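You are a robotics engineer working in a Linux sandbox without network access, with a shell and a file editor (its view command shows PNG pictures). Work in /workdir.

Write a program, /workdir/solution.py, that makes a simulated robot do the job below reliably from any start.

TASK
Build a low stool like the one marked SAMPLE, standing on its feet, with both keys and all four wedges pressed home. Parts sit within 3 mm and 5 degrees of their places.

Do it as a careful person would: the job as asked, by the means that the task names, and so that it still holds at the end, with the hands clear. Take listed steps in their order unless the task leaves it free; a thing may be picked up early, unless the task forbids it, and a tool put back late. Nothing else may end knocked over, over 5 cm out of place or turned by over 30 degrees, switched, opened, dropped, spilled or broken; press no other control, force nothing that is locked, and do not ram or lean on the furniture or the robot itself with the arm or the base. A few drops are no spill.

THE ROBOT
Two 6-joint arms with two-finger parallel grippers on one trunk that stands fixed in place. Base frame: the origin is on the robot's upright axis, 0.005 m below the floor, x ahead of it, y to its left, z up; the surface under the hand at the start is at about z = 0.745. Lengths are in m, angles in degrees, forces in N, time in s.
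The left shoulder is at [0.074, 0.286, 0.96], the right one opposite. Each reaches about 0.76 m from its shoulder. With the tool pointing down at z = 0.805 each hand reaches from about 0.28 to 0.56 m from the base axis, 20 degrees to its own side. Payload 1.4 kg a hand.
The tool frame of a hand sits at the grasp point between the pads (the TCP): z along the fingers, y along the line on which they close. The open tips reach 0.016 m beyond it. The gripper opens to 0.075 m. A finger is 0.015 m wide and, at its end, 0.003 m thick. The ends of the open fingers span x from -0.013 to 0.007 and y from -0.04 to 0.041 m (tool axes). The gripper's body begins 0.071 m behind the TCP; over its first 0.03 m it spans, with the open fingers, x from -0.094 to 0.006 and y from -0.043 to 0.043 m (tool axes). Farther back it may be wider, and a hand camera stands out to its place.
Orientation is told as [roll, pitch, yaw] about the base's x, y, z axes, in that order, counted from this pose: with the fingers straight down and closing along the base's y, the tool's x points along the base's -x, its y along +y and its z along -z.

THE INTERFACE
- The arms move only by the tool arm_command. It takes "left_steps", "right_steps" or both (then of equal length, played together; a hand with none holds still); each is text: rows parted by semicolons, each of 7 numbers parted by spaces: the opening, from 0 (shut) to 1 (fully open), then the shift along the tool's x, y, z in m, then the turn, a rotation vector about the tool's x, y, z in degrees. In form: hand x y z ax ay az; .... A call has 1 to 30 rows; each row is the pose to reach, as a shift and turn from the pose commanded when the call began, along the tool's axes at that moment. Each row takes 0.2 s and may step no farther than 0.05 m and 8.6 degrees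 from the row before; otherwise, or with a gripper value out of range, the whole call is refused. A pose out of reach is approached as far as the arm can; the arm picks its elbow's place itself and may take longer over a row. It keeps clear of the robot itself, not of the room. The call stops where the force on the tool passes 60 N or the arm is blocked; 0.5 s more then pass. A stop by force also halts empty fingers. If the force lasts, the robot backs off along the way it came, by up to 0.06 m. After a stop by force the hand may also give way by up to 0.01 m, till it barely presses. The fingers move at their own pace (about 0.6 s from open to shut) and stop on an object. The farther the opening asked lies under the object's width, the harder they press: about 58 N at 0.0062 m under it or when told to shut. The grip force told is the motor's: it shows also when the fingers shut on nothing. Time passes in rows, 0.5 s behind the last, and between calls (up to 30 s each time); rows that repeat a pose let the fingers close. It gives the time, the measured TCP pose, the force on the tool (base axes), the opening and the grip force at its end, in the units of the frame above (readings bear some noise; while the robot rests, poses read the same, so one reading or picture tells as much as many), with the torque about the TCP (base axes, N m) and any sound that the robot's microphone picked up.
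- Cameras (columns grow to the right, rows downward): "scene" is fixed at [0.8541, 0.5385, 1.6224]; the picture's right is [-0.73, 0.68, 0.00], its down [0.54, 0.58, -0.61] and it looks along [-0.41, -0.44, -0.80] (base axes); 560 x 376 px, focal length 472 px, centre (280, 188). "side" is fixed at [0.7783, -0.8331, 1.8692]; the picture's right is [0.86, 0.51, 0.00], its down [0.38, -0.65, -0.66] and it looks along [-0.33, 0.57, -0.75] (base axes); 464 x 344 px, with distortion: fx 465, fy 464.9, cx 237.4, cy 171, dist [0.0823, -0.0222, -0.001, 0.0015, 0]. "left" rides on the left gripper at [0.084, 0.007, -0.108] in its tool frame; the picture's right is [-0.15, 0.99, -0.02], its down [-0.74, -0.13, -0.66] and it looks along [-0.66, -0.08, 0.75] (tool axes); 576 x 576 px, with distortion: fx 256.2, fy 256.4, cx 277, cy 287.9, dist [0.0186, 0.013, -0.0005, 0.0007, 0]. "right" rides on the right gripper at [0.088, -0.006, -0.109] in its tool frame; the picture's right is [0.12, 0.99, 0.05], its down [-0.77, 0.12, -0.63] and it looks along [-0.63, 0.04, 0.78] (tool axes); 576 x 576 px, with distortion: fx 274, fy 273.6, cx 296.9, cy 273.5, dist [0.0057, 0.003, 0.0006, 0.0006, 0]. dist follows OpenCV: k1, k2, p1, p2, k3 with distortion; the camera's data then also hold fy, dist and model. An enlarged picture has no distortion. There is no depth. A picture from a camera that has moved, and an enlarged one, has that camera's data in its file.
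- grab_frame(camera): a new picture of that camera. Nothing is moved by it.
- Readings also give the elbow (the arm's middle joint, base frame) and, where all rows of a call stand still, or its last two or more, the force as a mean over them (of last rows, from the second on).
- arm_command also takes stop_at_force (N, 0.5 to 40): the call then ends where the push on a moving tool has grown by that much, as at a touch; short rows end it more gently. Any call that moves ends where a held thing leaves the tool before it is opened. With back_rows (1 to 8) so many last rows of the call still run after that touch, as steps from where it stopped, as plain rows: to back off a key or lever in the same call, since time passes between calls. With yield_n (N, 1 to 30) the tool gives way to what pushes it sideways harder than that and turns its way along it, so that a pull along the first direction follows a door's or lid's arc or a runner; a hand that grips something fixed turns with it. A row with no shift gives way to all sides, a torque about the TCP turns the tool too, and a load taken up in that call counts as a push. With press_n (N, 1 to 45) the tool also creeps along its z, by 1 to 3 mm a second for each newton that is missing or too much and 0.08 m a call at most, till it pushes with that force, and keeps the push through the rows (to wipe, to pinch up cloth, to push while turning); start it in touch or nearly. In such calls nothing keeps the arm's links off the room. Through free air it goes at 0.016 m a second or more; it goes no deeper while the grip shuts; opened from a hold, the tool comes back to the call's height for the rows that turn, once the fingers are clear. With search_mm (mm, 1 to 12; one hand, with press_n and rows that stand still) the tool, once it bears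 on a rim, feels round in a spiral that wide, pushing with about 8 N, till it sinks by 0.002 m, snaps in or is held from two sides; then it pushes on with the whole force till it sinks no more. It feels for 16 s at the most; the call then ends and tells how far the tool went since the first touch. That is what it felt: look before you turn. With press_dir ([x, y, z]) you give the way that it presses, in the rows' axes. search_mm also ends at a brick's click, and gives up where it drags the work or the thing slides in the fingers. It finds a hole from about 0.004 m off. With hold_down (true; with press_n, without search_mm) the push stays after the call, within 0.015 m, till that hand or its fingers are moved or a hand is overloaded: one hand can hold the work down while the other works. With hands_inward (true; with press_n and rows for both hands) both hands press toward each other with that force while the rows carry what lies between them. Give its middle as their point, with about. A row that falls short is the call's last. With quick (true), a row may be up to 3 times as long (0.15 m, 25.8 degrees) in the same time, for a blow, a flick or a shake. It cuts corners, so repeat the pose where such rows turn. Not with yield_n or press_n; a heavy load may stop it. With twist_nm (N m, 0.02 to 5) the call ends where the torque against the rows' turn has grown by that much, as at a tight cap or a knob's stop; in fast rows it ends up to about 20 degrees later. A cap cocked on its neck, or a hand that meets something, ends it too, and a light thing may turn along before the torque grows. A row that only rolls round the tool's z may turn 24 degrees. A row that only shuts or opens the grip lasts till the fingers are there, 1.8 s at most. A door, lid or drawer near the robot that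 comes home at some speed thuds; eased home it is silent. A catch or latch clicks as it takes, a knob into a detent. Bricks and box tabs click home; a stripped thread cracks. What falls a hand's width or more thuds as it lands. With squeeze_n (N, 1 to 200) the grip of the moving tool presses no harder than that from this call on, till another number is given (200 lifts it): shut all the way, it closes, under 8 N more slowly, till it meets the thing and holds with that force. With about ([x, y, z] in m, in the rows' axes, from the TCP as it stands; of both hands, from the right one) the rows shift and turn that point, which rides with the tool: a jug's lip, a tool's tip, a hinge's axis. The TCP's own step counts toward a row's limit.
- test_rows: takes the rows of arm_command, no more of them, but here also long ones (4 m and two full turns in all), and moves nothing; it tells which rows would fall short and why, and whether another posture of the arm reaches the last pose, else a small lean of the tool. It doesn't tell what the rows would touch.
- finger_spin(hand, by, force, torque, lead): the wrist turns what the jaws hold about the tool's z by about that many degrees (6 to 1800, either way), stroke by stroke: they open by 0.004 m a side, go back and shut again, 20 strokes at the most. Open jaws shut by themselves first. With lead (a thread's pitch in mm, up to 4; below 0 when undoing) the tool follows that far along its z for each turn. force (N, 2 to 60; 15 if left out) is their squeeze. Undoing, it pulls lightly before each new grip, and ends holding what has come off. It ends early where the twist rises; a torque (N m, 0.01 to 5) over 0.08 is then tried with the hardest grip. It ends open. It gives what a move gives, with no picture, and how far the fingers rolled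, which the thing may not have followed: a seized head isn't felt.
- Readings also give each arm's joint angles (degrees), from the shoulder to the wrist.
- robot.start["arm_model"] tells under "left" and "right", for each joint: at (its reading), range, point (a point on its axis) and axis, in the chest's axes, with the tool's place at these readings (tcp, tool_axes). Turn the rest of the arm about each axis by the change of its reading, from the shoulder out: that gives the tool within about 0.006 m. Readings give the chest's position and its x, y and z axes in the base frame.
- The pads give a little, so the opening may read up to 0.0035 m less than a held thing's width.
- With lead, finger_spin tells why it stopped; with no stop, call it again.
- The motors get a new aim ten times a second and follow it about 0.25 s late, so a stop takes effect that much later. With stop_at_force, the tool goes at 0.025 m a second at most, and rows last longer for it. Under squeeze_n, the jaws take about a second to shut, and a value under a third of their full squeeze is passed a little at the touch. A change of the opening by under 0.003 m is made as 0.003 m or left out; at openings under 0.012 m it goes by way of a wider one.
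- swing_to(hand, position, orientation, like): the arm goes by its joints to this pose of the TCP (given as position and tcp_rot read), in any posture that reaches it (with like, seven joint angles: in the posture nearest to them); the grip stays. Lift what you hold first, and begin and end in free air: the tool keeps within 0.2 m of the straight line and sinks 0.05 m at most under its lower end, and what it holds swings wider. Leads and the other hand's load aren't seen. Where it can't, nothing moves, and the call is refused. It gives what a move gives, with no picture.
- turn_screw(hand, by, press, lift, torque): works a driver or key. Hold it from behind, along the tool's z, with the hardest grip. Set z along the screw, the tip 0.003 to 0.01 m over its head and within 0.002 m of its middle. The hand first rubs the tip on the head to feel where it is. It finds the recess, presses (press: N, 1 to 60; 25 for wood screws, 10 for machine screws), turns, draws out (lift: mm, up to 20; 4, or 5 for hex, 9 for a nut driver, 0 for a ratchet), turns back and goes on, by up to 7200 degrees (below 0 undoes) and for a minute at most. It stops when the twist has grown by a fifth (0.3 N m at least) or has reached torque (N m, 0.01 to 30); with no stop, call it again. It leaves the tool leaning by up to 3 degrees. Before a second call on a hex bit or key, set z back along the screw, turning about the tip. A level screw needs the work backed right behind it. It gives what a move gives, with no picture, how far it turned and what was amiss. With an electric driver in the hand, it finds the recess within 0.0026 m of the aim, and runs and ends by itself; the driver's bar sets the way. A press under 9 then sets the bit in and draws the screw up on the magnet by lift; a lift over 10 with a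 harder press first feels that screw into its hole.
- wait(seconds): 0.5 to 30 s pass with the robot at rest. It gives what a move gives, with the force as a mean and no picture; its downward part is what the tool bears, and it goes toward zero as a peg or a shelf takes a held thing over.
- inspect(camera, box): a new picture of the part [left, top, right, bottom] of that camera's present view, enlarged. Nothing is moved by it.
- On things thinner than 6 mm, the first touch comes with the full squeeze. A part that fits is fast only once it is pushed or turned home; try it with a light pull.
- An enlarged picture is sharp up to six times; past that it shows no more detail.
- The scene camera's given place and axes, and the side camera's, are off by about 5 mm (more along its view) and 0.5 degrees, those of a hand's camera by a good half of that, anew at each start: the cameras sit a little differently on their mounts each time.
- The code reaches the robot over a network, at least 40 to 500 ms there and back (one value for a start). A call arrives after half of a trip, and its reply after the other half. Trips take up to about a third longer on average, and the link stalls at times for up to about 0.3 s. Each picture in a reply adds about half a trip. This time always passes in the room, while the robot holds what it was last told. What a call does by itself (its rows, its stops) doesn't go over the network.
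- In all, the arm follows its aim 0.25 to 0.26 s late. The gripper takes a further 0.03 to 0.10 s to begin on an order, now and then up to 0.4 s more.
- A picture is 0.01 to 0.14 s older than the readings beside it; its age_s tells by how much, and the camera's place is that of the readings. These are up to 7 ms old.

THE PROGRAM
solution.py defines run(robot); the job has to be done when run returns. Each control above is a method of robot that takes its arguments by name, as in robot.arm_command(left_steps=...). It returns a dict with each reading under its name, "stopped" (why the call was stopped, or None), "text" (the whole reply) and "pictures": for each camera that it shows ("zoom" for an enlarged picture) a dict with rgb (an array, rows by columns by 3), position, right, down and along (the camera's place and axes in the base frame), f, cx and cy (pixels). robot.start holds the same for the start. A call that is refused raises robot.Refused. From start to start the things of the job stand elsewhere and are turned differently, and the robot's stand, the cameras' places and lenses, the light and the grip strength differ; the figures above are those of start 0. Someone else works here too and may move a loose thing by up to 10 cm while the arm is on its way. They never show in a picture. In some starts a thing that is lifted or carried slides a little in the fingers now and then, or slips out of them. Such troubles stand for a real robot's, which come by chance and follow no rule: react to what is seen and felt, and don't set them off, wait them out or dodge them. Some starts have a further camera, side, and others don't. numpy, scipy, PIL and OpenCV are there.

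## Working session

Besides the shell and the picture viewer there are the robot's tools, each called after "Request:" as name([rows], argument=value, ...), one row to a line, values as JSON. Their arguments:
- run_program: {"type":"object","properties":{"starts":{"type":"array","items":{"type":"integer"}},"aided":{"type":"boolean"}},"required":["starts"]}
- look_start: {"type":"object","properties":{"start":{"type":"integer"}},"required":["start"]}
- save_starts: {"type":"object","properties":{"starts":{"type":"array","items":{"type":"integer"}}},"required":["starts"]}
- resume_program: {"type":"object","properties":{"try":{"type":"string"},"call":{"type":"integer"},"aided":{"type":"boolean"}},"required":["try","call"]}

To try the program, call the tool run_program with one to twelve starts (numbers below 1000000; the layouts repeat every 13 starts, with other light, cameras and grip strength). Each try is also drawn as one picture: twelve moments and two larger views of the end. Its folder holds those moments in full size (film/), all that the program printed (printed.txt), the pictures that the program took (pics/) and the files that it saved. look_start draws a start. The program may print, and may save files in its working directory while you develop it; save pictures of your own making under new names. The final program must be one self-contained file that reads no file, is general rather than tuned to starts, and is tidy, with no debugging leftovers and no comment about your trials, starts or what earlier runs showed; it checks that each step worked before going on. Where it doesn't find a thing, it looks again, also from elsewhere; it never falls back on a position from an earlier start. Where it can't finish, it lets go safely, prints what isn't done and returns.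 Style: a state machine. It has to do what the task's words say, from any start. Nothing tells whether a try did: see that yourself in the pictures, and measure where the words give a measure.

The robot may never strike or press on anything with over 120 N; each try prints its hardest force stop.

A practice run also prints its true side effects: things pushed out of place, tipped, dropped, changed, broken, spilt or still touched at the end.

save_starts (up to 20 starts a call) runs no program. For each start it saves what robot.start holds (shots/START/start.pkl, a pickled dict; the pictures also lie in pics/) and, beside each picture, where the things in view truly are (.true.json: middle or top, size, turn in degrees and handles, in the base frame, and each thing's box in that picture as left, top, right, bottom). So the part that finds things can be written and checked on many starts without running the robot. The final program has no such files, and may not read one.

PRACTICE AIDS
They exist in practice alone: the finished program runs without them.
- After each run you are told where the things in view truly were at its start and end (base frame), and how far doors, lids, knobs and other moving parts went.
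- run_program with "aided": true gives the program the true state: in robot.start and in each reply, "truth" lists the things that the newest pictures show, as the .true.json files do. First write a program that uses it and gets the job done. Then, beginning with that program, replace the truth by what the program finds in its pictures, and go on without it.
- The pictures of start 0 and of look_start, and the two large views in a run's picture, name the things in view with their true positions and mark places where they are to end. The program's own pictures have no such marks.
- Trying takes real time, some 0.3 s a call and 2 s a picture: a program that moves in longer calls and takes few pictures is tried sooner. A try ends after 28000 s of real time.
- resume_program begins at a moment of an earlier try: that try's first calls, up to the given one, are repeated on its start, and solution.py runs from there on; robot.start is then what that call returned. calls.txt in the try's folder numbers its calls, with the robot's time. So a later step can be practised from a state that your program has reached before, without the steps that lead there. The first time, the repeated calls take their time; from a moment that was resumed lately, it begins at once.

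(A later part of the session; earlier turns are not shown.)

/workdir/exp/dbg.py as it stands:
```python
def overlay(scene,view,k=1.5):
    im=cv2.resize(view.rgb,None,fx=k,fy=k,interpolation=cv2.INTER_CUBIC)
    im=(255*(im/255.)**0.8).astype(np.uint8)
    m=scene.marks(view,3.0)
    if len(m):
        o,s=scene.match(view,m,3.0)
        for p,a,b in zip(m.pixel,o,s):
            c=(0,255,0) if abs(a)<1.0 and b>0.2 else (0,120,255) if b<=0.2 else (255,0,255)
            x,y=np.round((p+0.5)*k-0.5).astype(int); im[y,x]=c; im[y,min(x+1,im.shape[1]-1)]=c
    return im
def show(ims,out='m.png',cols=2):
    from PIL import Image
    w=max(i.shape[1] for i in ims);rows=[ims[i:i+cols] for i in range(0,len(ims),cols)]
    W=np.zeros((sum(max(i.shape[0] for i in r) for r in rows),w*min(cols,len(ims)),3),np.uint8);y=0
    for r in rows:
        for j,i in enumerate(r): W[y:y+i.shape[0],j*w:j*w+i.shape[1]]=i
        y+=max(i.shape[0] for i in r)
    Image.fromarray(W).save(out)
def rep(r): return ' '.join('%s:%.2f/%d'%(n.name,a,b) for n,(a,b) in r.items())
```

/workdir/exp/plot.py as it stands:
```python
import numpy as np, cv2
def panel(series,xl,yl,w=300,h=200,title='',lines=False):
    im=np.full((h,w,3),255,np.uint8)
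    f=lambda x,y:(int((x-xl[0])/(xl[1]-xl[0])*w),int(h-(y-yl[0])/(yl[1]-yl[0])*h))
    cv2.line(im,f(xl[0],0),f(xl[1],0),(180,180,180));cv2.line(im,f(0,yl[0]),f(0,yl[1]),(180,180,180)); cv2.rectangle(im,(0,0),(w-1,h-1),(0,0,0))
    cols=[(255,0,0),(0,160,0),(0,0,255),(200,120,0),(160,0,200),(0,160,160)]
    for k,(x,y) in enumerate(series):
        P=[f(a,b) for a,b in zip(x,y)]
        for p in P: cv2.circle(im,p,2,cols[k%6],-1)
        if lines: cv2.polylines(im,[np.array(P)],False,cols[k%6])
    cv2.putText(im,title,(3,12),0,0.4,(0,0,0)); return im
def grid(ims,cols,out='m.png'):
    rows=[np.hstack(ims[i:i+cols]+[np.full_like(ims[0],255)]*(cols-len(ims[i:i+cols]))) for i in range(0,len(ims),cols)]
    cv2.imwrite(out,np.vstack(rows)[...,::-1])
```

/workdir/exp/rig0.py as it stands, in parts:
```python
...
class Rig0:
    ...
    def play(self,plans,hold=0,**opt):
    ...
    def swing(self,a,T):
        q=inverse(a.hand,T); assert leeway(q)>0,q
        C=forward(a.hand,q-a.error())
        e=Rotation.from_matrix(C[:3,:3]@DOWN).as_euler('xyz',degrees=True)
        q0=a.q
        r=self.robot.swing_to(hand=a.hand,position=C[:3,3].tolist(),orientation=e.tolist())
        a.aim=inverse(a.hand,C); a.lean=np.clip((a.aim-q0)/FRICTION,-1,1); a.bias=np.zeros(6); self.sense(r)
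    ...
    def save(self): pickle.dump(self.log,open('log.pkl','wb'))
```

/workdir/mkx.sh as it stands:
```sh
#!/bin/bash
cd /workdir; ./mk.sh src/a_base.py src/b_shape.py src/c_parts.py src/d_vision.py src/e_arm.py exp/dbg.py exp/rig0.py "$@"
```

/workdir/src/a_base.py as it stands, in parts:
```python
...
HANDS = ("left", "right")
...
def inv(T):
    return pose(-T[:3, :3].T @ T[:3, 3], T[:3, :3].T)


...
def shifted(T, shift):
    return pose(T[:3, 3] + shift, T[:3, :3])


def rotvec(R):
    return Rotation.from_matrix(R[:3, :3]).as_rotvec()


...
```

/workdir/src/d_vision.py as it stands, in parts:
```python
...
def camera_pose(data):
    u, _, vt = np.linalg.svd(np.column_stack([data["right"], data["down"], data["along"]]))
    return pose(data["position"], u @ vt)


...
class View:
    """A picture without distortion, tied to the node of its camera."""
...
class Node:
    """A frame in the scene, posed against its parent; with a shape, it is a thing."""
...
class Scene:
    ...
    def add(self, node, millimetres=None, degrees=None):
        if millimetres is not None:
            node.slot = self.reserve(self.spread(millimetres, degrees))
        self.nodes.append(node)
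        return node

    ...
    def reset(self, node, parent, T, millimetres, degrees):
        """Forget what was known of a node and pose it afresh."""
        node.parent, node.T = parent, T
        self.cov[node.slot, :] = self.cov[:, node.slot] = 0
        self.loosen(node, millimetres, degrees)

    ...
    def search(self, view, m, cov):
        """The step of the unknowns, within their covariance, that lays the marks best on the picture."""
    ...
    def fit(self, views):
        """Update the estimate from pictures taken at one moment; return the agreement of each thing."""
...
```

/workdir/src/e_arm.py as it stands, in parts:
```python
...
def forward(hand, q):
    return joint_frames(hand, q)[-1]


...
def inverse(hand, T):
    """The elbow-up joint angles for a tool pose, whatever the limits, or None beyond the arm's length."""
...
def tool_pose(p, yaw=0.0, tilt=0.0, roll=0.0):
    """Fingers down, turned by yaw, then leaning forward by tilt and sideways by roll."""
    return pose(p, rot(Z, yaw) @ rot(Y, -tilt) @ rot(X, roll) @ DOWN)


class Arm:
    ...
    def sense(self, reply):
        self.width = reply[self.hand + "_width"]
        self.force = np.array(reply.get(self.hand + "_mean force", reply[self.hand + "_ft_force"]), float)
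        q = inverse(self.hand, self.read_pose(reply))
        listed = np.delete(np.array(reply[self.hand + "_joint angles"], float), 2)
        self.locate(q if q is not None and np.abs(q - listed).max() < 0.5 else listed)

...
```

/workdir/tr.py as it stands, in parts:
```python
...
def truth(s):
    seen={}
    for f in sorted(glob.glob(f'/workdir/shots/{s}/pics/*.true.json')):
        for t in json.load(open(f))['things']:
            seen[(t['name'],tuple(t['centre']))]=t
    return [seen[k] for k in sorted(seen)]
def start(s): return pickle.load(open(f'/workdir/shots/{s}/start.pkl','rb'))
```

View /workdir/m.png

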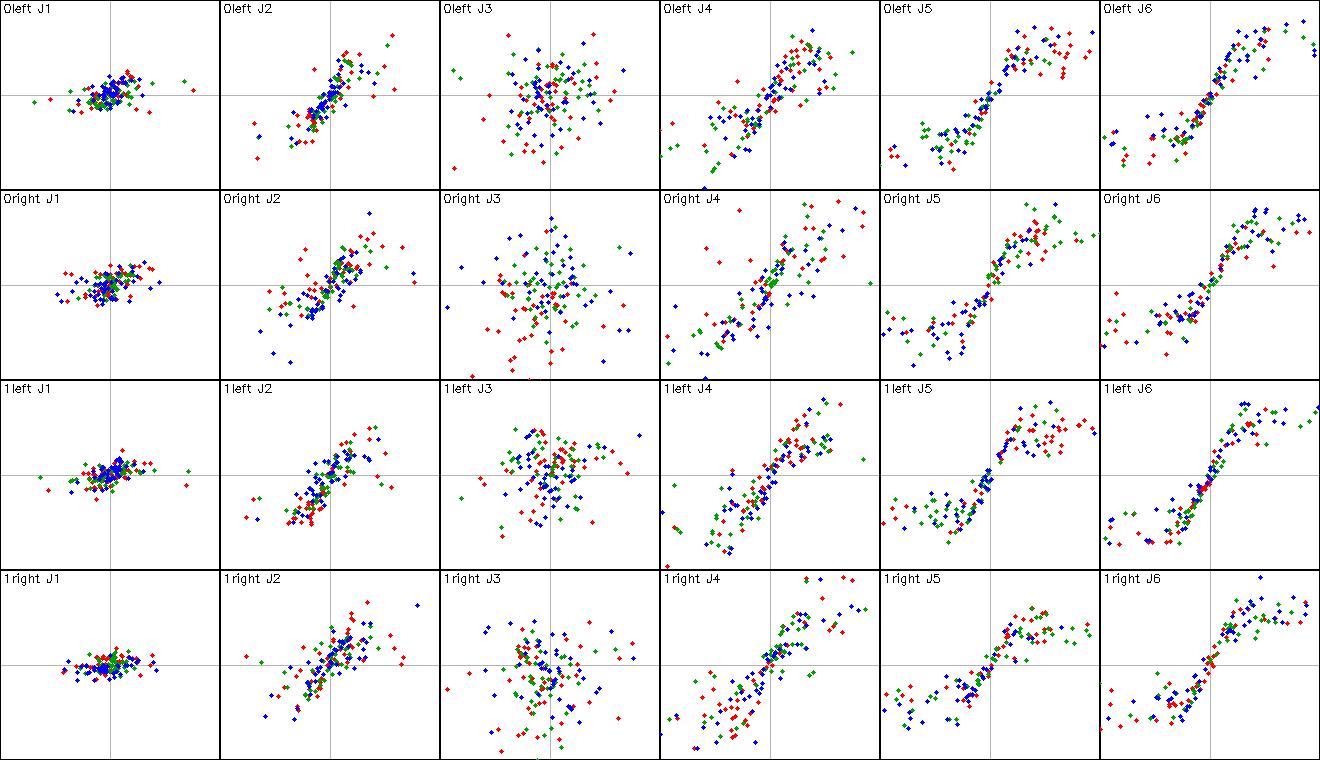

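```bash
cd /workdir && cat > t8.py <<'EOF'
import pickle
for f in 'src/a_base.py src/b_shape.py src/c_parts.py src/d_vision.py src/e_arm.py exp/plot.py'.split(): exec(open(f).read())
np.set_printoptions(precision=2,suppress=True,linewidth=220,formatter={'float':lambda v:'%6.2f'%v})
ims=[]
for s,h in ((0,'left'),(0,'right'),(1,'left')):
    L=pickle.load(open(f'runs/009_start{s}/log.pkl','rb'))
    I=[i for i,l in enumerate(L) if l.get('n')]
    A=np.array([L[i][h]['aim'] for i in I]);Q=np.array([L[i][h]['q'] for i in I]);A0=np.array([L[i-1][h]['aim'] for i in I]);Q0=np.array([L[i-1][h]['q'] for i in I])
    G=A-Q;G0=A0-Q0
    print(s,h,'gap mean',G.mean(0),'std',G.std(0)); print(np.corrcoef(G.T))
    Xs=np.c_[A-A0,G0,A-A.mean(0),np.ones(len(A))]
    W=np.linalg.lstsq(Xs,G,rcond=None)[0]; print(W.T); print('res',(G-Xs@W).std(0))
    def c(a,b):
        Ta,Tb=forward(h,a),forward(h,b); return np.r_[(Ta[:3,3]-Tb[:3,3])*1000,np.degrees(rotvec(Ta[:3,:3]@Tb[:3,:3].T))]
    E=np.array([c(a,q) for a,q in zip(A,Q)]);D=np.array([c(a,q) for a,q in zip(A,Q0)])
    print('cart std',E.std(0))
    for j in range(6): ims.append(panel([(D[:,j],E[:,j])],(-12,12) if j<3 else (-3,3),(-5,5) if j<3 else (-1.5,1.5),220,190,f'{s}{h} {j}'))
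grid(ims,6)
EOF
python3 t8.py
```

```text
0 left gap mean [  0.01  -0.05  -0.03  -0.03  -0.04  -0.02] std [  0.10   0.24   0.29   0.36   0.43   0.42]
[[  1.00  -0.14   0.01   0.01   0.18   0.04]
 [ -0.14   1.00  -0.57   0.36  -0.03  -0.06]
 [  0.01  -0.57   1.00  -0.54   0.04   0.20]
 [  0.01   0.36  -0.54   1.00   0.02  -0.12]
 [  0.18  -0.03   0.04   0.02   1.00  -0.16]
 [  0.04  -0.06   0.20  -0.12  -0.16   1.00]]
[[  0.09  -0.03  -0.00   0.01   0.00  -0.02   0.43  -0.01   0.05   0.01  -0.04   0.00  -0.02   0.02   0.01   0.00  -0.00   0.01   0.00]
 [  0.02   0.36   0.00   0.02  -0.00  -0.01  -0.23   0.37  -0.08   0.01  -0.01  -0.01  -0.06  -0.02   0.00   0.01  -0.00   0.02  -0.03]
 [ -0.04  -0.07   0.00  -0.03  -0.00   0.07   0.27  -0.10   0.27  -0.04   0.08   0.11   0.10   0.01   0.01  -0.01   0.00  -0.04  -0.02]
 [ -0.07   0.03   0.02   0.27  -0.00  -0.04   0.04   0.15   0.07   0.31  -0.07  -0.08  -0.01  -0.00  -0.02  -0.04  -0.01   0.04  -0.02]
 [  0.08  -0.02   0.03   0.00   0.23  -0.07   0.12  -0.07   0.11   0.06   0.30  -0.11  -0.06  -0.02   0.02   0.03  -0.03   0.05  -0.03]
 [  0.08  -0.01   0.03  -0.05  -0.02   0.29   0.21  -0.08   0.02  -0.05  -0.03   0.33  -0.07   0.03  -0.01   0.03   0.02  -0.02  -0.02]]
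res [  0.08   0.13   0.24   0.21   0.24   0.21]
cart std [  1.42   1.41   1.32   0.43   0.37   0.43]
0 right gap mean [  0.00   0.01  -0.11   0.01   0.04   0.07] std [  0.10   0.24   0.38   0.44   0.46   0.44]
[[  1.00   0.04  -0.01  -0.03   0.41   0.11]
 [  0.04   1.00  -0.52   0.26   0.18  -0.08]
 [ -0.01  -0.52   1.00  -0.53  -0.10   0.34]
 [ -0.03   0.26  -0.53   1.00   0.16  -0.39]
 [  0.41   0.18  -0.10   0.16   1.00  -0.08]
 [  0.11  -0.08   0.34  -0.39  -0.08   1.00]]
[[  0.08  -0.03   0.00   0.00   0.01   0.00   0.24   0.10   0.01   0.00  -0.01   0.00   0.03   0.02   0.02  -0.01  -0.01  -0.01   0.00]
 [ -0.03   0.29   0.10  -0.02   0.00  -0.02   0.08   0.34   0.01   0.05   0.05  -0.01  -0.04  -0.02  -0.02   0.01  -0.00   0.01   0.01]
 [  0.05   0.01  -0.12   0.03   0.01   0.09  -0.32   0.06   0.30  -0.02  -0.06   0.02   0.05  -0.05   0.08  -0.04   0.00  -0.03  -0.08]
 [  0.00   0.07   0.10   0.24   0.01  -0.04  -0.09   0.00  -0.16   0.31   0.06  -0.03   0.01   0.03  -0.04  -0.01  -0.02   0.01  -0.01]
 [  0.02   0.01   0.01   0.01   0.23   0.00   0.35   0.07   0.03   0.09   0.31   0.03   0.07   0.09  -0.05   0.04  -0.05  -0.01   0.03]
 [ -0.10  -0.12  -0.05   0.00   0.01   0.29  -0.55   0.00   0.04  -0.02   0.06   0.41   0.13   0.03   0.02  -0.04  -0.01  -0.08   0.05]]
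res [  0.08   0.16   0.32   0.26   0.24   0.21]
cart std [  1.54   1.46   1.82   0.49   0.40   0.42]
1 left gap mean [  0.00  -0.09   0.03  -0.04  -0.00  -0.04] std [  0.08   0.24   0.24   0.40   0.41   0.45]
[[  1.00  -0.07  -0.02   0.00   0.23  -0.03]
 [ -0.07   1.00  -0.49   0.25   0.00   0.00]
 [ -0.02  -0.49   1.00  -0.51   0.06  -0.02]
 [  0.00   0.25  -0.51   1.00   0.04  -0.03]
 [  0.23   0.00   0.06   0.04   1.00  -0.04]
 [ -0.03   0.00  -0.02  -0.03  -0.04   1.00]]
[[  0.08  -0.03   0.02  -0.00   0.00  -0.01   0.24  -0.02  -0.04  -0.04  -0.02   0.01  -0.00   0.01   0.01   0.01   0.00  -0.00  -0.00]
 [ -0.01   0.32   0.01   0.05  -0.02   0.01   0.09   0.46  -0.04  -0.02  -0.03   0.02  -0.03  -0.05   0.03  -0.02  -0.00   0.01  -0.05]
 [  0.01  -0.03   0.09  -0.09   0.01   0.01   0.14  -0.05   0.04  -0.11  -0.01  -0.05   0.04   0.02  -0.07   0.05   0.00  -0.03   0.01]
 [ -0.06  -0.00  -0.04   0.36   0.01  -0.03  -0.16  -0.06   0.12   0.49   0.02   0.04   0.02  -0.01   0.01  -0.06  -0.01   0.04  -0.03]
 [  0.04  -0.03   0.05  -0.01   0.22  -0.03  -0.18  -0.16  -0.22  -0.05   0.38  -0.03  -0.06   0.04   0.07   0.01  -0.03   0.02  -0.01]
 [  0.08   0.00   0.04  -0.05  -0.01   0.32  -0.18  -0.24  -0.10   0.05  -0.00   0.32  -0.04   0.09   0.03   0.01   0.02  -0.03  -0.04]]
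res [  0.07   0.14   0.22   0.21   0.22   0.22]
cart std [  1.49   1.28   1.41   0.41   0.41   0.46]
```

View /workdir/m.png

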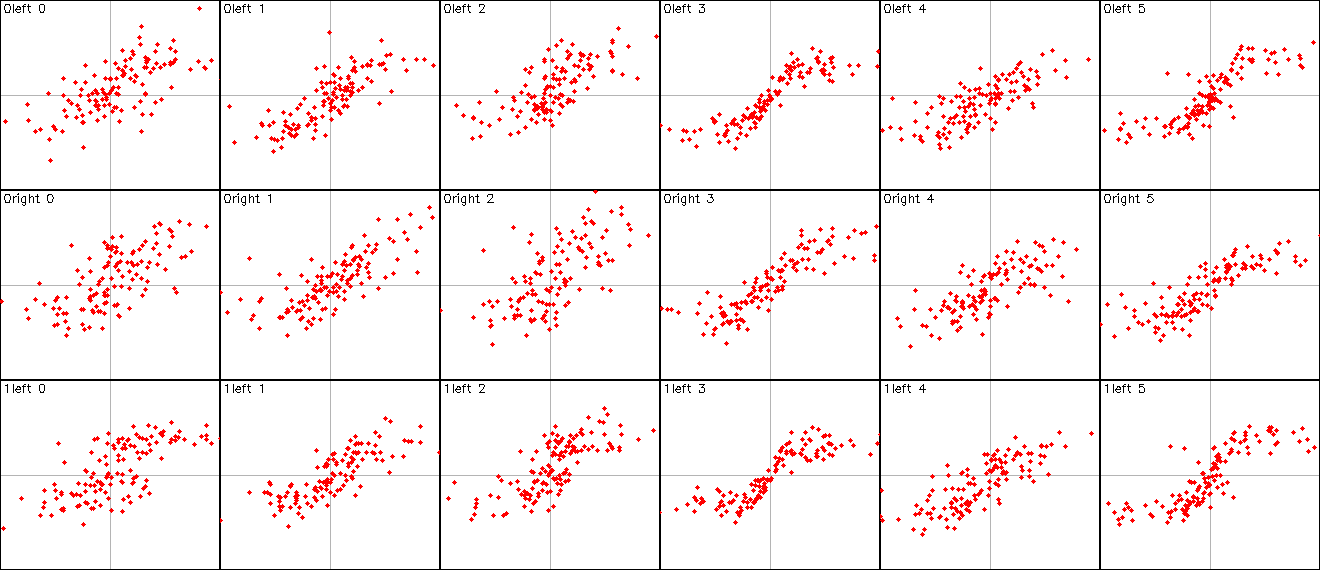

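```bash
cd /workdir && cat > exp/e6.py <<'EOF'
def run(robot):
    g=Rig0(robot,robot.start['truth']); L,R=g.arms['left'],g.arms['right']; z0=g.bench.T[2,3]
    try:
        g.swing(R,tool_pose((0.5,-0.15,0.95),20,20))
        g.swing(L,tool_pose((0.45,0.25,0.85),0,0))
        g.sense(robot.wait(seconds=2))
        H={a:forward(a.hand,a.aim) for a in (L,R)}
        def go(ds,hold,tag):
            g.play({a:[(inverse(a.hand,shifted(H[a],np.array(d)/1000)),a.lean) for d in ds] for a in (L,R)},hold); g.log[-1]['n']=tag
        for i in range(10):
            go([(0,0,4),(0,0,8),(0,0,4),(0,0,0)],3,'rep')
        for i in range(8): go([(0,0,0)],3,'still')
        for i in range(25): go([(0,0,-0.3*i)],2,'z')
        for i in range(25): go([(0.3*i,0,-7.2)],2,'x')
        for i in range(25): go([(7.2,0.3*i,-7.2)],2,'y')
    finally: g.save()
EOF
./mkx.sh exp/e6.py; cat > t9.py <<'EOF'
import pickle,sys
for f in 'src/a_base.py src/b_shape.py src/c_parts.py src/d_vision.py src/e_arm.py exp/plot.py'.split(): exec(open(f).read())
np.set_printoptions(precision=2,suppress=True,linewidth=220,formatter={'float':lambda v:'%6.2f'%v})
L=pickle.load(open(sys.argv[1]+'/log.pkl','rb'))[3:]
ims=[]
for h in HANDS:
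    H=forward(h,L[0][h]['aim'])
    P=np.array([(forward(h,l[h]['q'])[:3,3]-H[:3,3])*1000 for l in L]);C=np.array([(forward(h,l[h]['aim'])[:3,3]-H[:3,3])*1000 for l in L])
    G=np.array([l[h]['aim']-l[h]['q'] for l in L]);Q=np.array([l[h]['q']-L[0][h]['q'] for l in L]); n=np.arange(len(L))
    ims.append(panel([(n,P[:,j]) for j in range(3)]+[(n,C[:,j]) for j in range(3)],(0,len(L)),(-10,10),650,330,h+' xyz',True))
    ims.append(panel([(n,Q[:,j]) for j in range(6)],(0,len(L)),(-4,4),650,330,h+' q',True))
grid(ims,2)
EOF
```

```text
(no output)
```

Request:
run_program(starts=[0])

```text
start 0: the program crashed; ended at 0 s after 0 calls; force stops 0; side effects: none; picture: runs/010_start0/film.png
truly, at the start (base frame, m): stool stretcher middle [0.498, -0.254, 0.767], turned 179.0 degrees; stool end middle [0.473, -0.36, 0.822], turned -96.0 degrees; stool foot middle [0.365, 0.092, 0.757], turned -157.0 degrees; seat board middle [0.44, -0.082, 0.754], turned 40.0 degrees; tusk key middle [0.341, -0.376, 0.78], turned -96.0 degrees; stool end middle [0.465, -0.439, 0.822], turned -96.0 degrees; stool foot middle [0.546, 0.133, 0.757], turned 173.0 degrees; seat board middle [0.358, 0.399, 0.754], turned 81.0 degrees; tusk key middle [0.334, -0.435, 0.78], turned -96.0 degrees; tenon wedge middle [0.291, -0.324, 0.771], turned -96.0 degrees; tenon wedge middle [0.286, -0.371, 0.771], turned -96.0 degrees; tenon wedge middle [0.281, -0.418, 0.771], turned -96.0 degrees; tenon wedge middle [0.276, -0.466, 0.771], turned -96.0 degrees
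truly, at the end (base frame, m): stool stretcher middle [0.498, -0.254, 0.767], turned 179.0 degrees; stool end middle [0.473, -0.36, 0.822], turned -96.0 degrees; stool foot middle [0.365, 0.092, 0.757], turned -157.0 degrees; seat board middle [0.44, -0.082, 0.754], turned 40.0 degrees; tusk key middle [0.341, -0.376, 0.78], turned -96.0 degrees; stool end middle [0.465, -0.439, 0.822], turned -96.0 degrees; stool foot middle [0.546, 0.133, 0.757], turned 173.0 degrees; seat board middle [0.358, 0.399, 0.754], turned 81.0 degrees; tusk key middle [0.334, -0.435, 0.78], turned -96.0 degrees; tenon wedge middle [0.291, -0.324, 0.771], turned -96.0 degrees; tenon wedge middle [0.286, -0.371, 0.771], turned -96.0 degrees; tenon wedge middle [0.281, -0.418, 0.771], turned -96.0 degrees; tenon wedge middle [0.276, -0.466, 0.771], turned -96.0 degrees
Traceback (most recent call last):
  File "solution.py", line 924, in run
    g=Rig0(robot,robot.start['truth']); L,R=g.arms['left'],g.arms['right']; z0=g.bench.T[2,3]
                 ~~~~~~~~~~~^^^^^^^^^
KeyError: 'truth'
```

Request:
run_program(starts=[0], aided=true)

```text
start 0: the program ran to its end; ended at 130 s after 96 calls; force stops 0; side effects: none; picture: runs/011_start0/film.png
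truly, at the start (base frame, m): stool stretcher middle [0.498, -0.254, 0.767], turned 179.0 degrees; stool end middle [0.473, -0.36, 0.822], turned -96.0 degrees; stool foot middle [0.365, 0.092, 0.757], turned -157.0 degrees; seat board middle [0.44, -0.082, 0.754], turned 40.0 degrees; tusk key middle [0.341, -0.376, 0.78], turned -96.0 degrees; stool end middle [0.465, -0.439, 0.822], turned -96.0 degrees; stool foot middle [0.546, 0.133, 0.757], turned 173.0 degrees; seat board middle [0.358, 0.399, 0.754], turned 81.0 degrees; tusk key middle [0.334, -0.435, 0.78], turned -96.0 degrees; tenon wedge middle [0.291, -0.324, 0.771], turned -96.0 degrees; tenon wedge middle [0.286, -0.371, 0.771], turned -96.0 degrees; tenon wedge middle [0.281, -0.418, 0.771], turned -96.0 degrees; tenon wedge middle [0.276, -0.466, 0.771], turned -96.0 degrees
truly, at the end (base frame, m): stool stretcher middle [0.498, -0.254, 0.767], turned 179.0 degrees; stool end middle [0.473, -0.36, 0.822], turned -96.0 degrees; stool foot middle [0.365, 0.092, 0.757], turned -157.0 degrees; seat board middle [0.44, -0.082, 0.754], turned 40.0 degrees; tusk key middle [0.341, -0.376, 0.78], turned -96.0 degrees; stool end middle [0.465, -0.439, 0.822], turned -96.0 degrees; stool foot middle [0.546, 0.133, 0.757], turned 173.0 degrees; seat board middle [0.358, 0.399, 0.754], turned 81.0 degrees; tusk key middle [0.334, -0.435, 0.78], turned -96.0 degrees; tenon wedge middle [0.291, -0.324, 0.771], turned -96.0 degrees; tenon wedge middle [0.286, -0.371, 0.771], turned -96.0 degrees; tenon wedge middle [0.281, -0.418, 0.771], turned -96.0 degrees; tenon wedge middle [0.276, -0.466, 0.771], turned -96.0 degrees; sample stool middle [0.793, -0.01, 0.831], turned 169.0 degrees
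```

```bash
cd /workdir && python3 t9.py runs/011_start0
```

```text
(no output)
```

View /workdir/m.png

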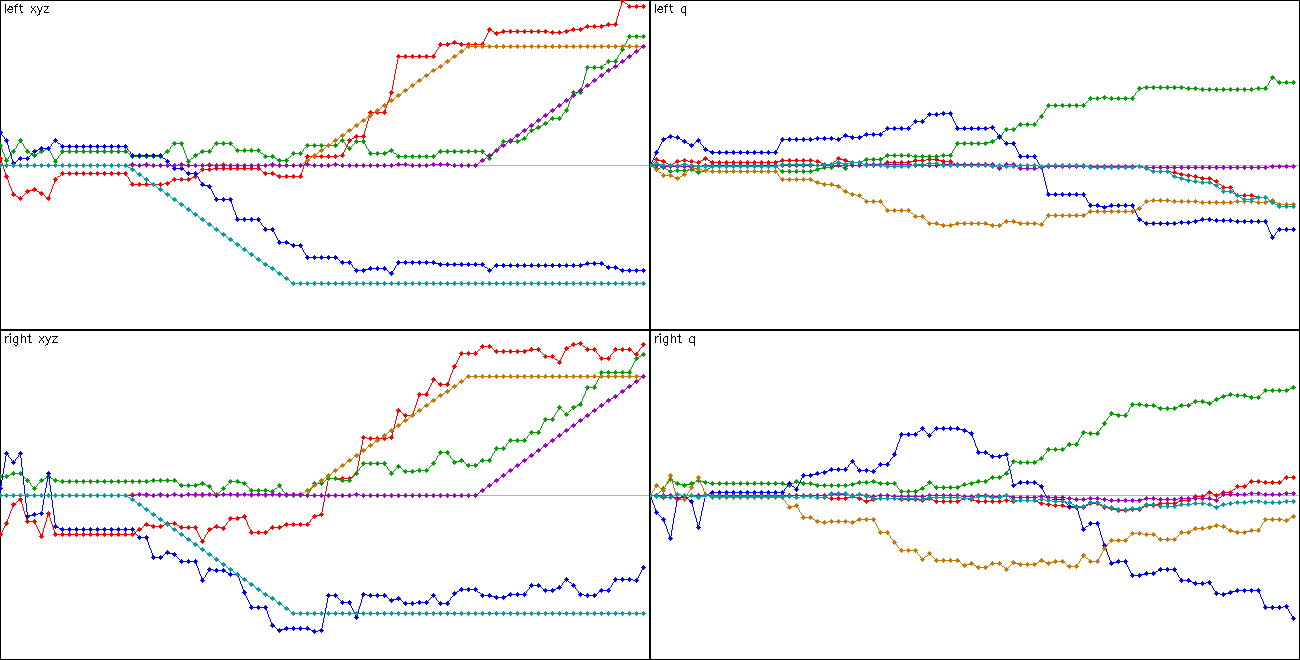

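```bash
cd /workdir && cat > t10.py <<'EOF'
import pickle,sys,re
for f in 'src/a_base.py src/b_shape.py src/c_parts.py src/d_vision.py src/e_arm.py exp/plot.py'.split(): exec(open(f).read())
np.set_printoptions(precision=2,suppress=True,linewidth=220,formatter={'float':lambda v:'%6.2f'%v})
L=pickle.load(open('runs/011_start0/log.pkl','rb'))[3:]
for l in L[:12]+L[18:32]:
    g=lambda k:np.array(eval(re.search(k+r': (\[.*?\])',l['text']).group(1)))
    print(l['n'],g('right_position')*1000,g('right_tcp_rot'),np.delete(g('right_joint angles'),2),l['right']['q'],g('right_elbow')*1000)
EOF
python3 t10.py
cat > exp/e7.py <<'EOF'
def run(robot):
    g=Rig0(robot,robot.start['truth']); L,R=g.arms['left'],g.arms['right']; z0=g.bench.T[2,3]
    P=[]
    try:
        g.swing(L,tool_pose((0.3,0.3,1.0),0,10))
        g.swing(R,tool_pose((0.45,-0.17,0.88),20,10))
        g.sense(robot.wait(seconds=2))
        H=forward('right',R.aim)
        def go(ds,hold,tag):
            g.play({R:[(inverse('right',shifted(H,np.array(d)/1000)),R.lean) for d in ds]},hold); g.log[-1]['n']=tag
            d=robot.grab_frame(camera='right')['pictures']['right']; d['q']=R.q; d['aim']=R.aim; d['text']=g.reply['text']; P.append(d)
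        for i in range(16): go([(0,0,4),(0,0,8),(0,0,4),(0,0,0)],4,'rep')
        for i in range(25): go([(0,0,-0.3*i)],3,'z')
    finally: g.save(); pickle.dump(P,open('pics.pkl','wb'))
EOF
./mkx.sh exp/e7.py
```

```text
rep [497.60 -148.90 950.40] [  0.30 -19.50  19.70] [ 18.90  35.20  64.90  60.30  89.40  -0.70] [ 18.92  35.29  64.81  60.41  89.44  -0.74] [223.00 -244.00 1175.90]
rep [498.30 -148.90 952.50] [  0.30 -19.70  19.70] [ 18.90  35.40  64.30  60.70  89.40  -0.70] [ 18.89  35.28  64.38  60.65  89.43  -0.76] [222.90 -244.00 1175.00]
rep [499.40 -148.70 952.00] [  0.30 -19.80  19.70] [ 18.90  35.50  64.10  60.60  89.40  -0.70] [ 18.87  35.46  64.22  60.53  89.42  -0.78] [224.10 -244.10 1175.10]
rep [499.70 -148.70 952.50] [  0.30 -19.70  19.70] [ 18.90  35.70  63.80  60.90  89.40  -0.70] [ 18.85  35.67  63.75  60.89  89.41  -0.80] [225.00 -244.00 1174.10]
rep [498.40 -149.10 948.70] [  0.40 -19.40  19.60] [ 18.90  35.60  64.70  60.30  89.40  -0.80] [ 18.83  35.57  64.73  60.31  89.34  -0.73] [224.00 -244.00 1174.80]
rep [498.40 -149.60 948.80] [  0.30 -19.40  19.60] [ 18.80  35.60  64.70  60.40  89.40  -0.80] [ 18.80  35.53  64.78  60.30  89.44  -0.75] [224.00 -244.00 1174.80]
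rep [497.50 -149.10 948.90] [  0.30 -19.20  19.70] [ 18.90  35.50  64.70  60.50  89.40  -0.80] [ 18.90  35.57  64.65  60.58  89.44  -0.76] [224.00 -244.00 1174.80]
rep [498.90 -148.90 951.30] [  0.30 -19.50  19.70] [ 18.90  35.60  64.10  60.80  89.40  -0.80] [ 18.86  35.65  64.02  60.83  89.42  -0.79] [224.00 -244.00 1174.80]
rep [497.60 -149.10 948.10] [  0.30 -19.20  19.70] [ 18.90  35.50  64.90  60.40  89.40  -0.80] [ 18.90  35.59  64.81  60.41  89.44  -0.76] [224.00 -244.00 1174.80]
rep [497.60 -149.20 947.90] [  0.30 -19.20  19.70] [ 18.90  35.50  64.90  60.30  89.40  -0.80] [ 18.88  35.57  64.87  60.36  89.43  -0.77] [224.00 -244.00 1174.80]
still [497.60 -149.20 947.90] [  0.30 -19.20  19.70] [ 18.90  35.50  64.90  60.30  89.40  -0.80] [ 18.88  35.57  64.87  60.36  89.43  -0.77] [224.00 -244.00 1174.80]
still [497.60 -149.20 947.90] [  0.30 -19.20  19.70] [ 18.90  35.50  64.90  60.30  89.40  -0.80] [ 18.88  35.57  64.87  60.36  89.43  -0.77] [224.00 -244.00 1174.80]
z [497.60 -149.20 947.90] [  0.30 -19.20  19.70] [ 18.90  35.50  64.90  60.30  89.40  -0.80] [ 18.88  35.57  64.87  60.36  89.43  -0.77] [224.00 -244.00 1174.80]
z [497.60 -149.20 947.90] [  0.30 -19.20  19.70] [ 18.90  35.50  64.90  60.30  89.40  -0.80] [ 18.88  35.57  64.87  60.36  89.43  -0.77] [224.00 -244.00 1174.80]
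z [497.90 -149.20 947.40] [  0.30 -19.30  19.70] [ 18.90  35.50  65.00  60.20  89.40  -0.80] [ 18.87  35.53  65.08  60.10  89.43  -0.78] [224.00 -244.00 1174.80]
z [498.20 -149.20 947.40] [  0.30 -19.30  19.70] [ 18.90  35.50  65.00  60.10  89.40  -0.80] [ 18.86  35.61  64.95  60.15  89.42  -0.79] [224.00 -244.00 1174.80]
z [498.10 -149.10 946.20] [  0.30 -19.30  19.70] [ 18.80  35.60  65.30  59.80  89.40  -0.80] [ 18.87  35.57  65.28  59.85  89.43  -0.78] [224.00 -244.00 1174.80]
z [498.10 -149.10 946.20] [  0.30 -19.30  19.70] [ 18.80  35.60  65.30  59.80  89.40  -0.80] [ 18.87  35.57  65.28  59.85  89.43  -0.78] [224.00 -244.00 1174.80]
z [498.30 -149.10 946.50] [  0.30 -19.40  19.70] [ 18.80  35.60  65.20  59.80  89.40  -0.80] [ 18.87  35.51  65.33  59.77  89.42  -0.79] [224.00 -244.00 1174.80]
z [498.30 -149.10 946.40] [  0.30 -19.40  19.70] [ 18.80  35.60  65.20  59.80  89.40  -0.80] [ 18.87  35.51  65.35  59.75  89.42  -0.79] [224.00 -244.00 1174.80]
z [498.00 -149.40 946.00] [  0.30 -19.30  19.60] [ 18.80  35.60  65.30  59.80  89.40  -0.80] [ 18.85  35.51  65.42  59.77  89.45  -0.71] [224.00 -244.00 1174.80]
z [498.00 -149.40 946.00] [  0.30 -19.30  19.60] [ 18.80  35.60  65.30  59.80  89.40  -0.80] [ 18.85  35.51  65.42  59.77  89.45  -0.71] [224.00 -244.00 1174.80]
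z [498.00 -149.40 946.00] [  0.30 -19.30  19.60] [ 18.80  35.60  65.30  59.80  89.40  -0.80] [ 18.85  35.51  65.42  59.77  89.45  -0.71] [224.00 -244.00 1174.80]
z [497.20 -149.30 944.80] [  0.30 -19.10  19.70] [ 18.80  35.50  65.80  59.70  89.40  -0.80] [ 18.89  35.53  65.63  59.74  89.43  -0.77] [224.00 -244.00 1174.80]
z [497.90 -149.50 945.50] [  0.30 -19.20  19.60] [ 18.80  35.50  65.60  59.70  89.40  -0.80] [ 18.84  35.59  65.39  59.82  89.45  -0.72] [224.00 -244.00 1174.80]
z [498.10 -150.00 945.40] [  0.30 -19.20  19.60] [ 18.70  35.50  65.60  59.70  89.40  -0.80] [ 18.77  35.60  65.41  59.80  89.43  -0.78] [224.00 -244.00 1174.80]
```

Request:
run_program(starts=[0], aided=true)

```text
start 0: the program ran to its end; ended at 85 s after 85 calls; force stops 0; side effects: none; picture: runs/012_start0/film.png
truly, at the start (base frame, m): stool stretcher middle [0.498, -0.254, 0.767], turned 179.0 degrees; stool end middle [0.473, -0.36, 0.822], turned -96.0 degrees; stool foot middle [0.365, 0.092, 0.757], turned -157.0 degrees; seat board middle [0.44, -0.082, 0.754], turned 40.0 degrees; tusk key middle [0.341, -0.376, 0.78], turned -96.0 degrees; stool end middle [0.465, -0.439, 0.822], turned -96.0 degrees; stool foot middle [0.546, 0.133, 0.757], turned 173.0 degrees; seat board middle [0.358, 0.399, 0.754], turned 81.0 degrees; tusk key middle [0.334, -0.435, 0.78], turned -96.0 degrees; tenon wedge middle [0.291, -0.324, 0.771], turned -96.0 degrees; tenon wedge middle [0.286, -0.371, 0.771], turned -96.0 degrees; tenon wedge middle [0.281, -0.418, 0.771], turned -96.0 degrees; tenon wedge middle [0.276, -0.466, 0.771], turned -96.0 degrees
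truly, at the end (base frame, m): stool stretcher middle [0.498, -0.254, 0.767], turned 179.0 degrees; stool end middle [0.473, -0.36, 0.822], turned -96.0 degrees; stool foot middle [0.365, 0.092, 0.757], turned -157.0 degrees; seat board middle [0.44, -0.082, 0.754], turned 40.0 degrees; tusk key middle [0.341, -0.376, 0.78], turned -96.0 degrees; stool end middle [0.465, -0.439, 0.822], turned -96.0 degrees; stool foot middle [0.546, 0.133, 0.757], turned 173.0 degrees; seat board middle [0.358, 0.399, 0.754], turned 81.0 degrees; tusk key middle [0.334, -0.435, 0.78], turned -96.0 degrees; tenon wedge middle [0.291, -0.324, 0.771], turned -96.0 degrees; tenon wedge middle [0.286, -0.371, 0.771], turned -96.0 degrees; tenon wedge middle [0.281, -0.418, 0.771], turned -96.0 degrees; tenon wedge middle [0.276, -0.466, 0.771], turned -96.0 degrees; sample stool middle [0.793, -0.01, 0.831], turned 169.0 degrees
```

```bash
cd /workdir && cat > t11.py <<'EOF'
import pickle,sys,re
for f in 'src/a_base.py src/b_shape.py src/c_parts.py src/d_vision.py src/e_arm.py exp/plot.py exp/dbg.py exp/rig0.py'.split(): exec(open(f).read())
from tr import *
class Rb: pass
rb=Rb(); rb.start=start(0)
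g=Rig0(rb,truth(0)); sc=g.scene
P=pickle.load(open('runs/012_start0/pics.pkl','rb'))
R=g.arms['right']; mount=R.mount
for n in list(sc.nodes):
    if n.stuff=='robot': n.shape=None
cam=sc.add(Node('c',None,camera_pose(P[0])),8,3)
print(rep(sc.fit([View(P[0],cam)])))
T0=cam.T.copy(); sc.cov*=1e-6
A=[];B=[]
for p in P:
    sc.reset(cam,None,T0@inv(camera_pose(P[0]))@camera_pose(p),2,0.5); sc.fit([View(p,cam)])
    t=(camera_pose(P[0])@inv(T0)@cam.T@inv(mount))[:3,3]*1000; r=(camera_pose(p)@inv(mount))[:3,3]*1000
    A.append(t);B.append(r)
A=np.array(A);B=np.array(B); m=B[:16].mean(0); n=np.arange(len(A))
print('true std',A[1:16].std(0),'read std',B[1:16].std(0),'diff std',(A-B)[1:16].std(0),(A-B)[16:].std(0))
grid([panel([(n,A[:,j]-m[j]),(n,B[:,j]-m[j])],(0,len(A)),(-8,4),430,300,'xyz'[j]+' red true green read',True) for j in range(3)],3)
EOF
python3 t11.py
```

```text
board1:0.75/127 end1:1.00/13 foot0:0.92/39 foot1:0.92/50 stretcher0:0.97/119 endrack:1.00/21
true std [0.88 0.25 0.99] read std [0.81 0.4  0.87] diff std [0.15 0.3  0.19] [0.09 0.3  0.25]
```

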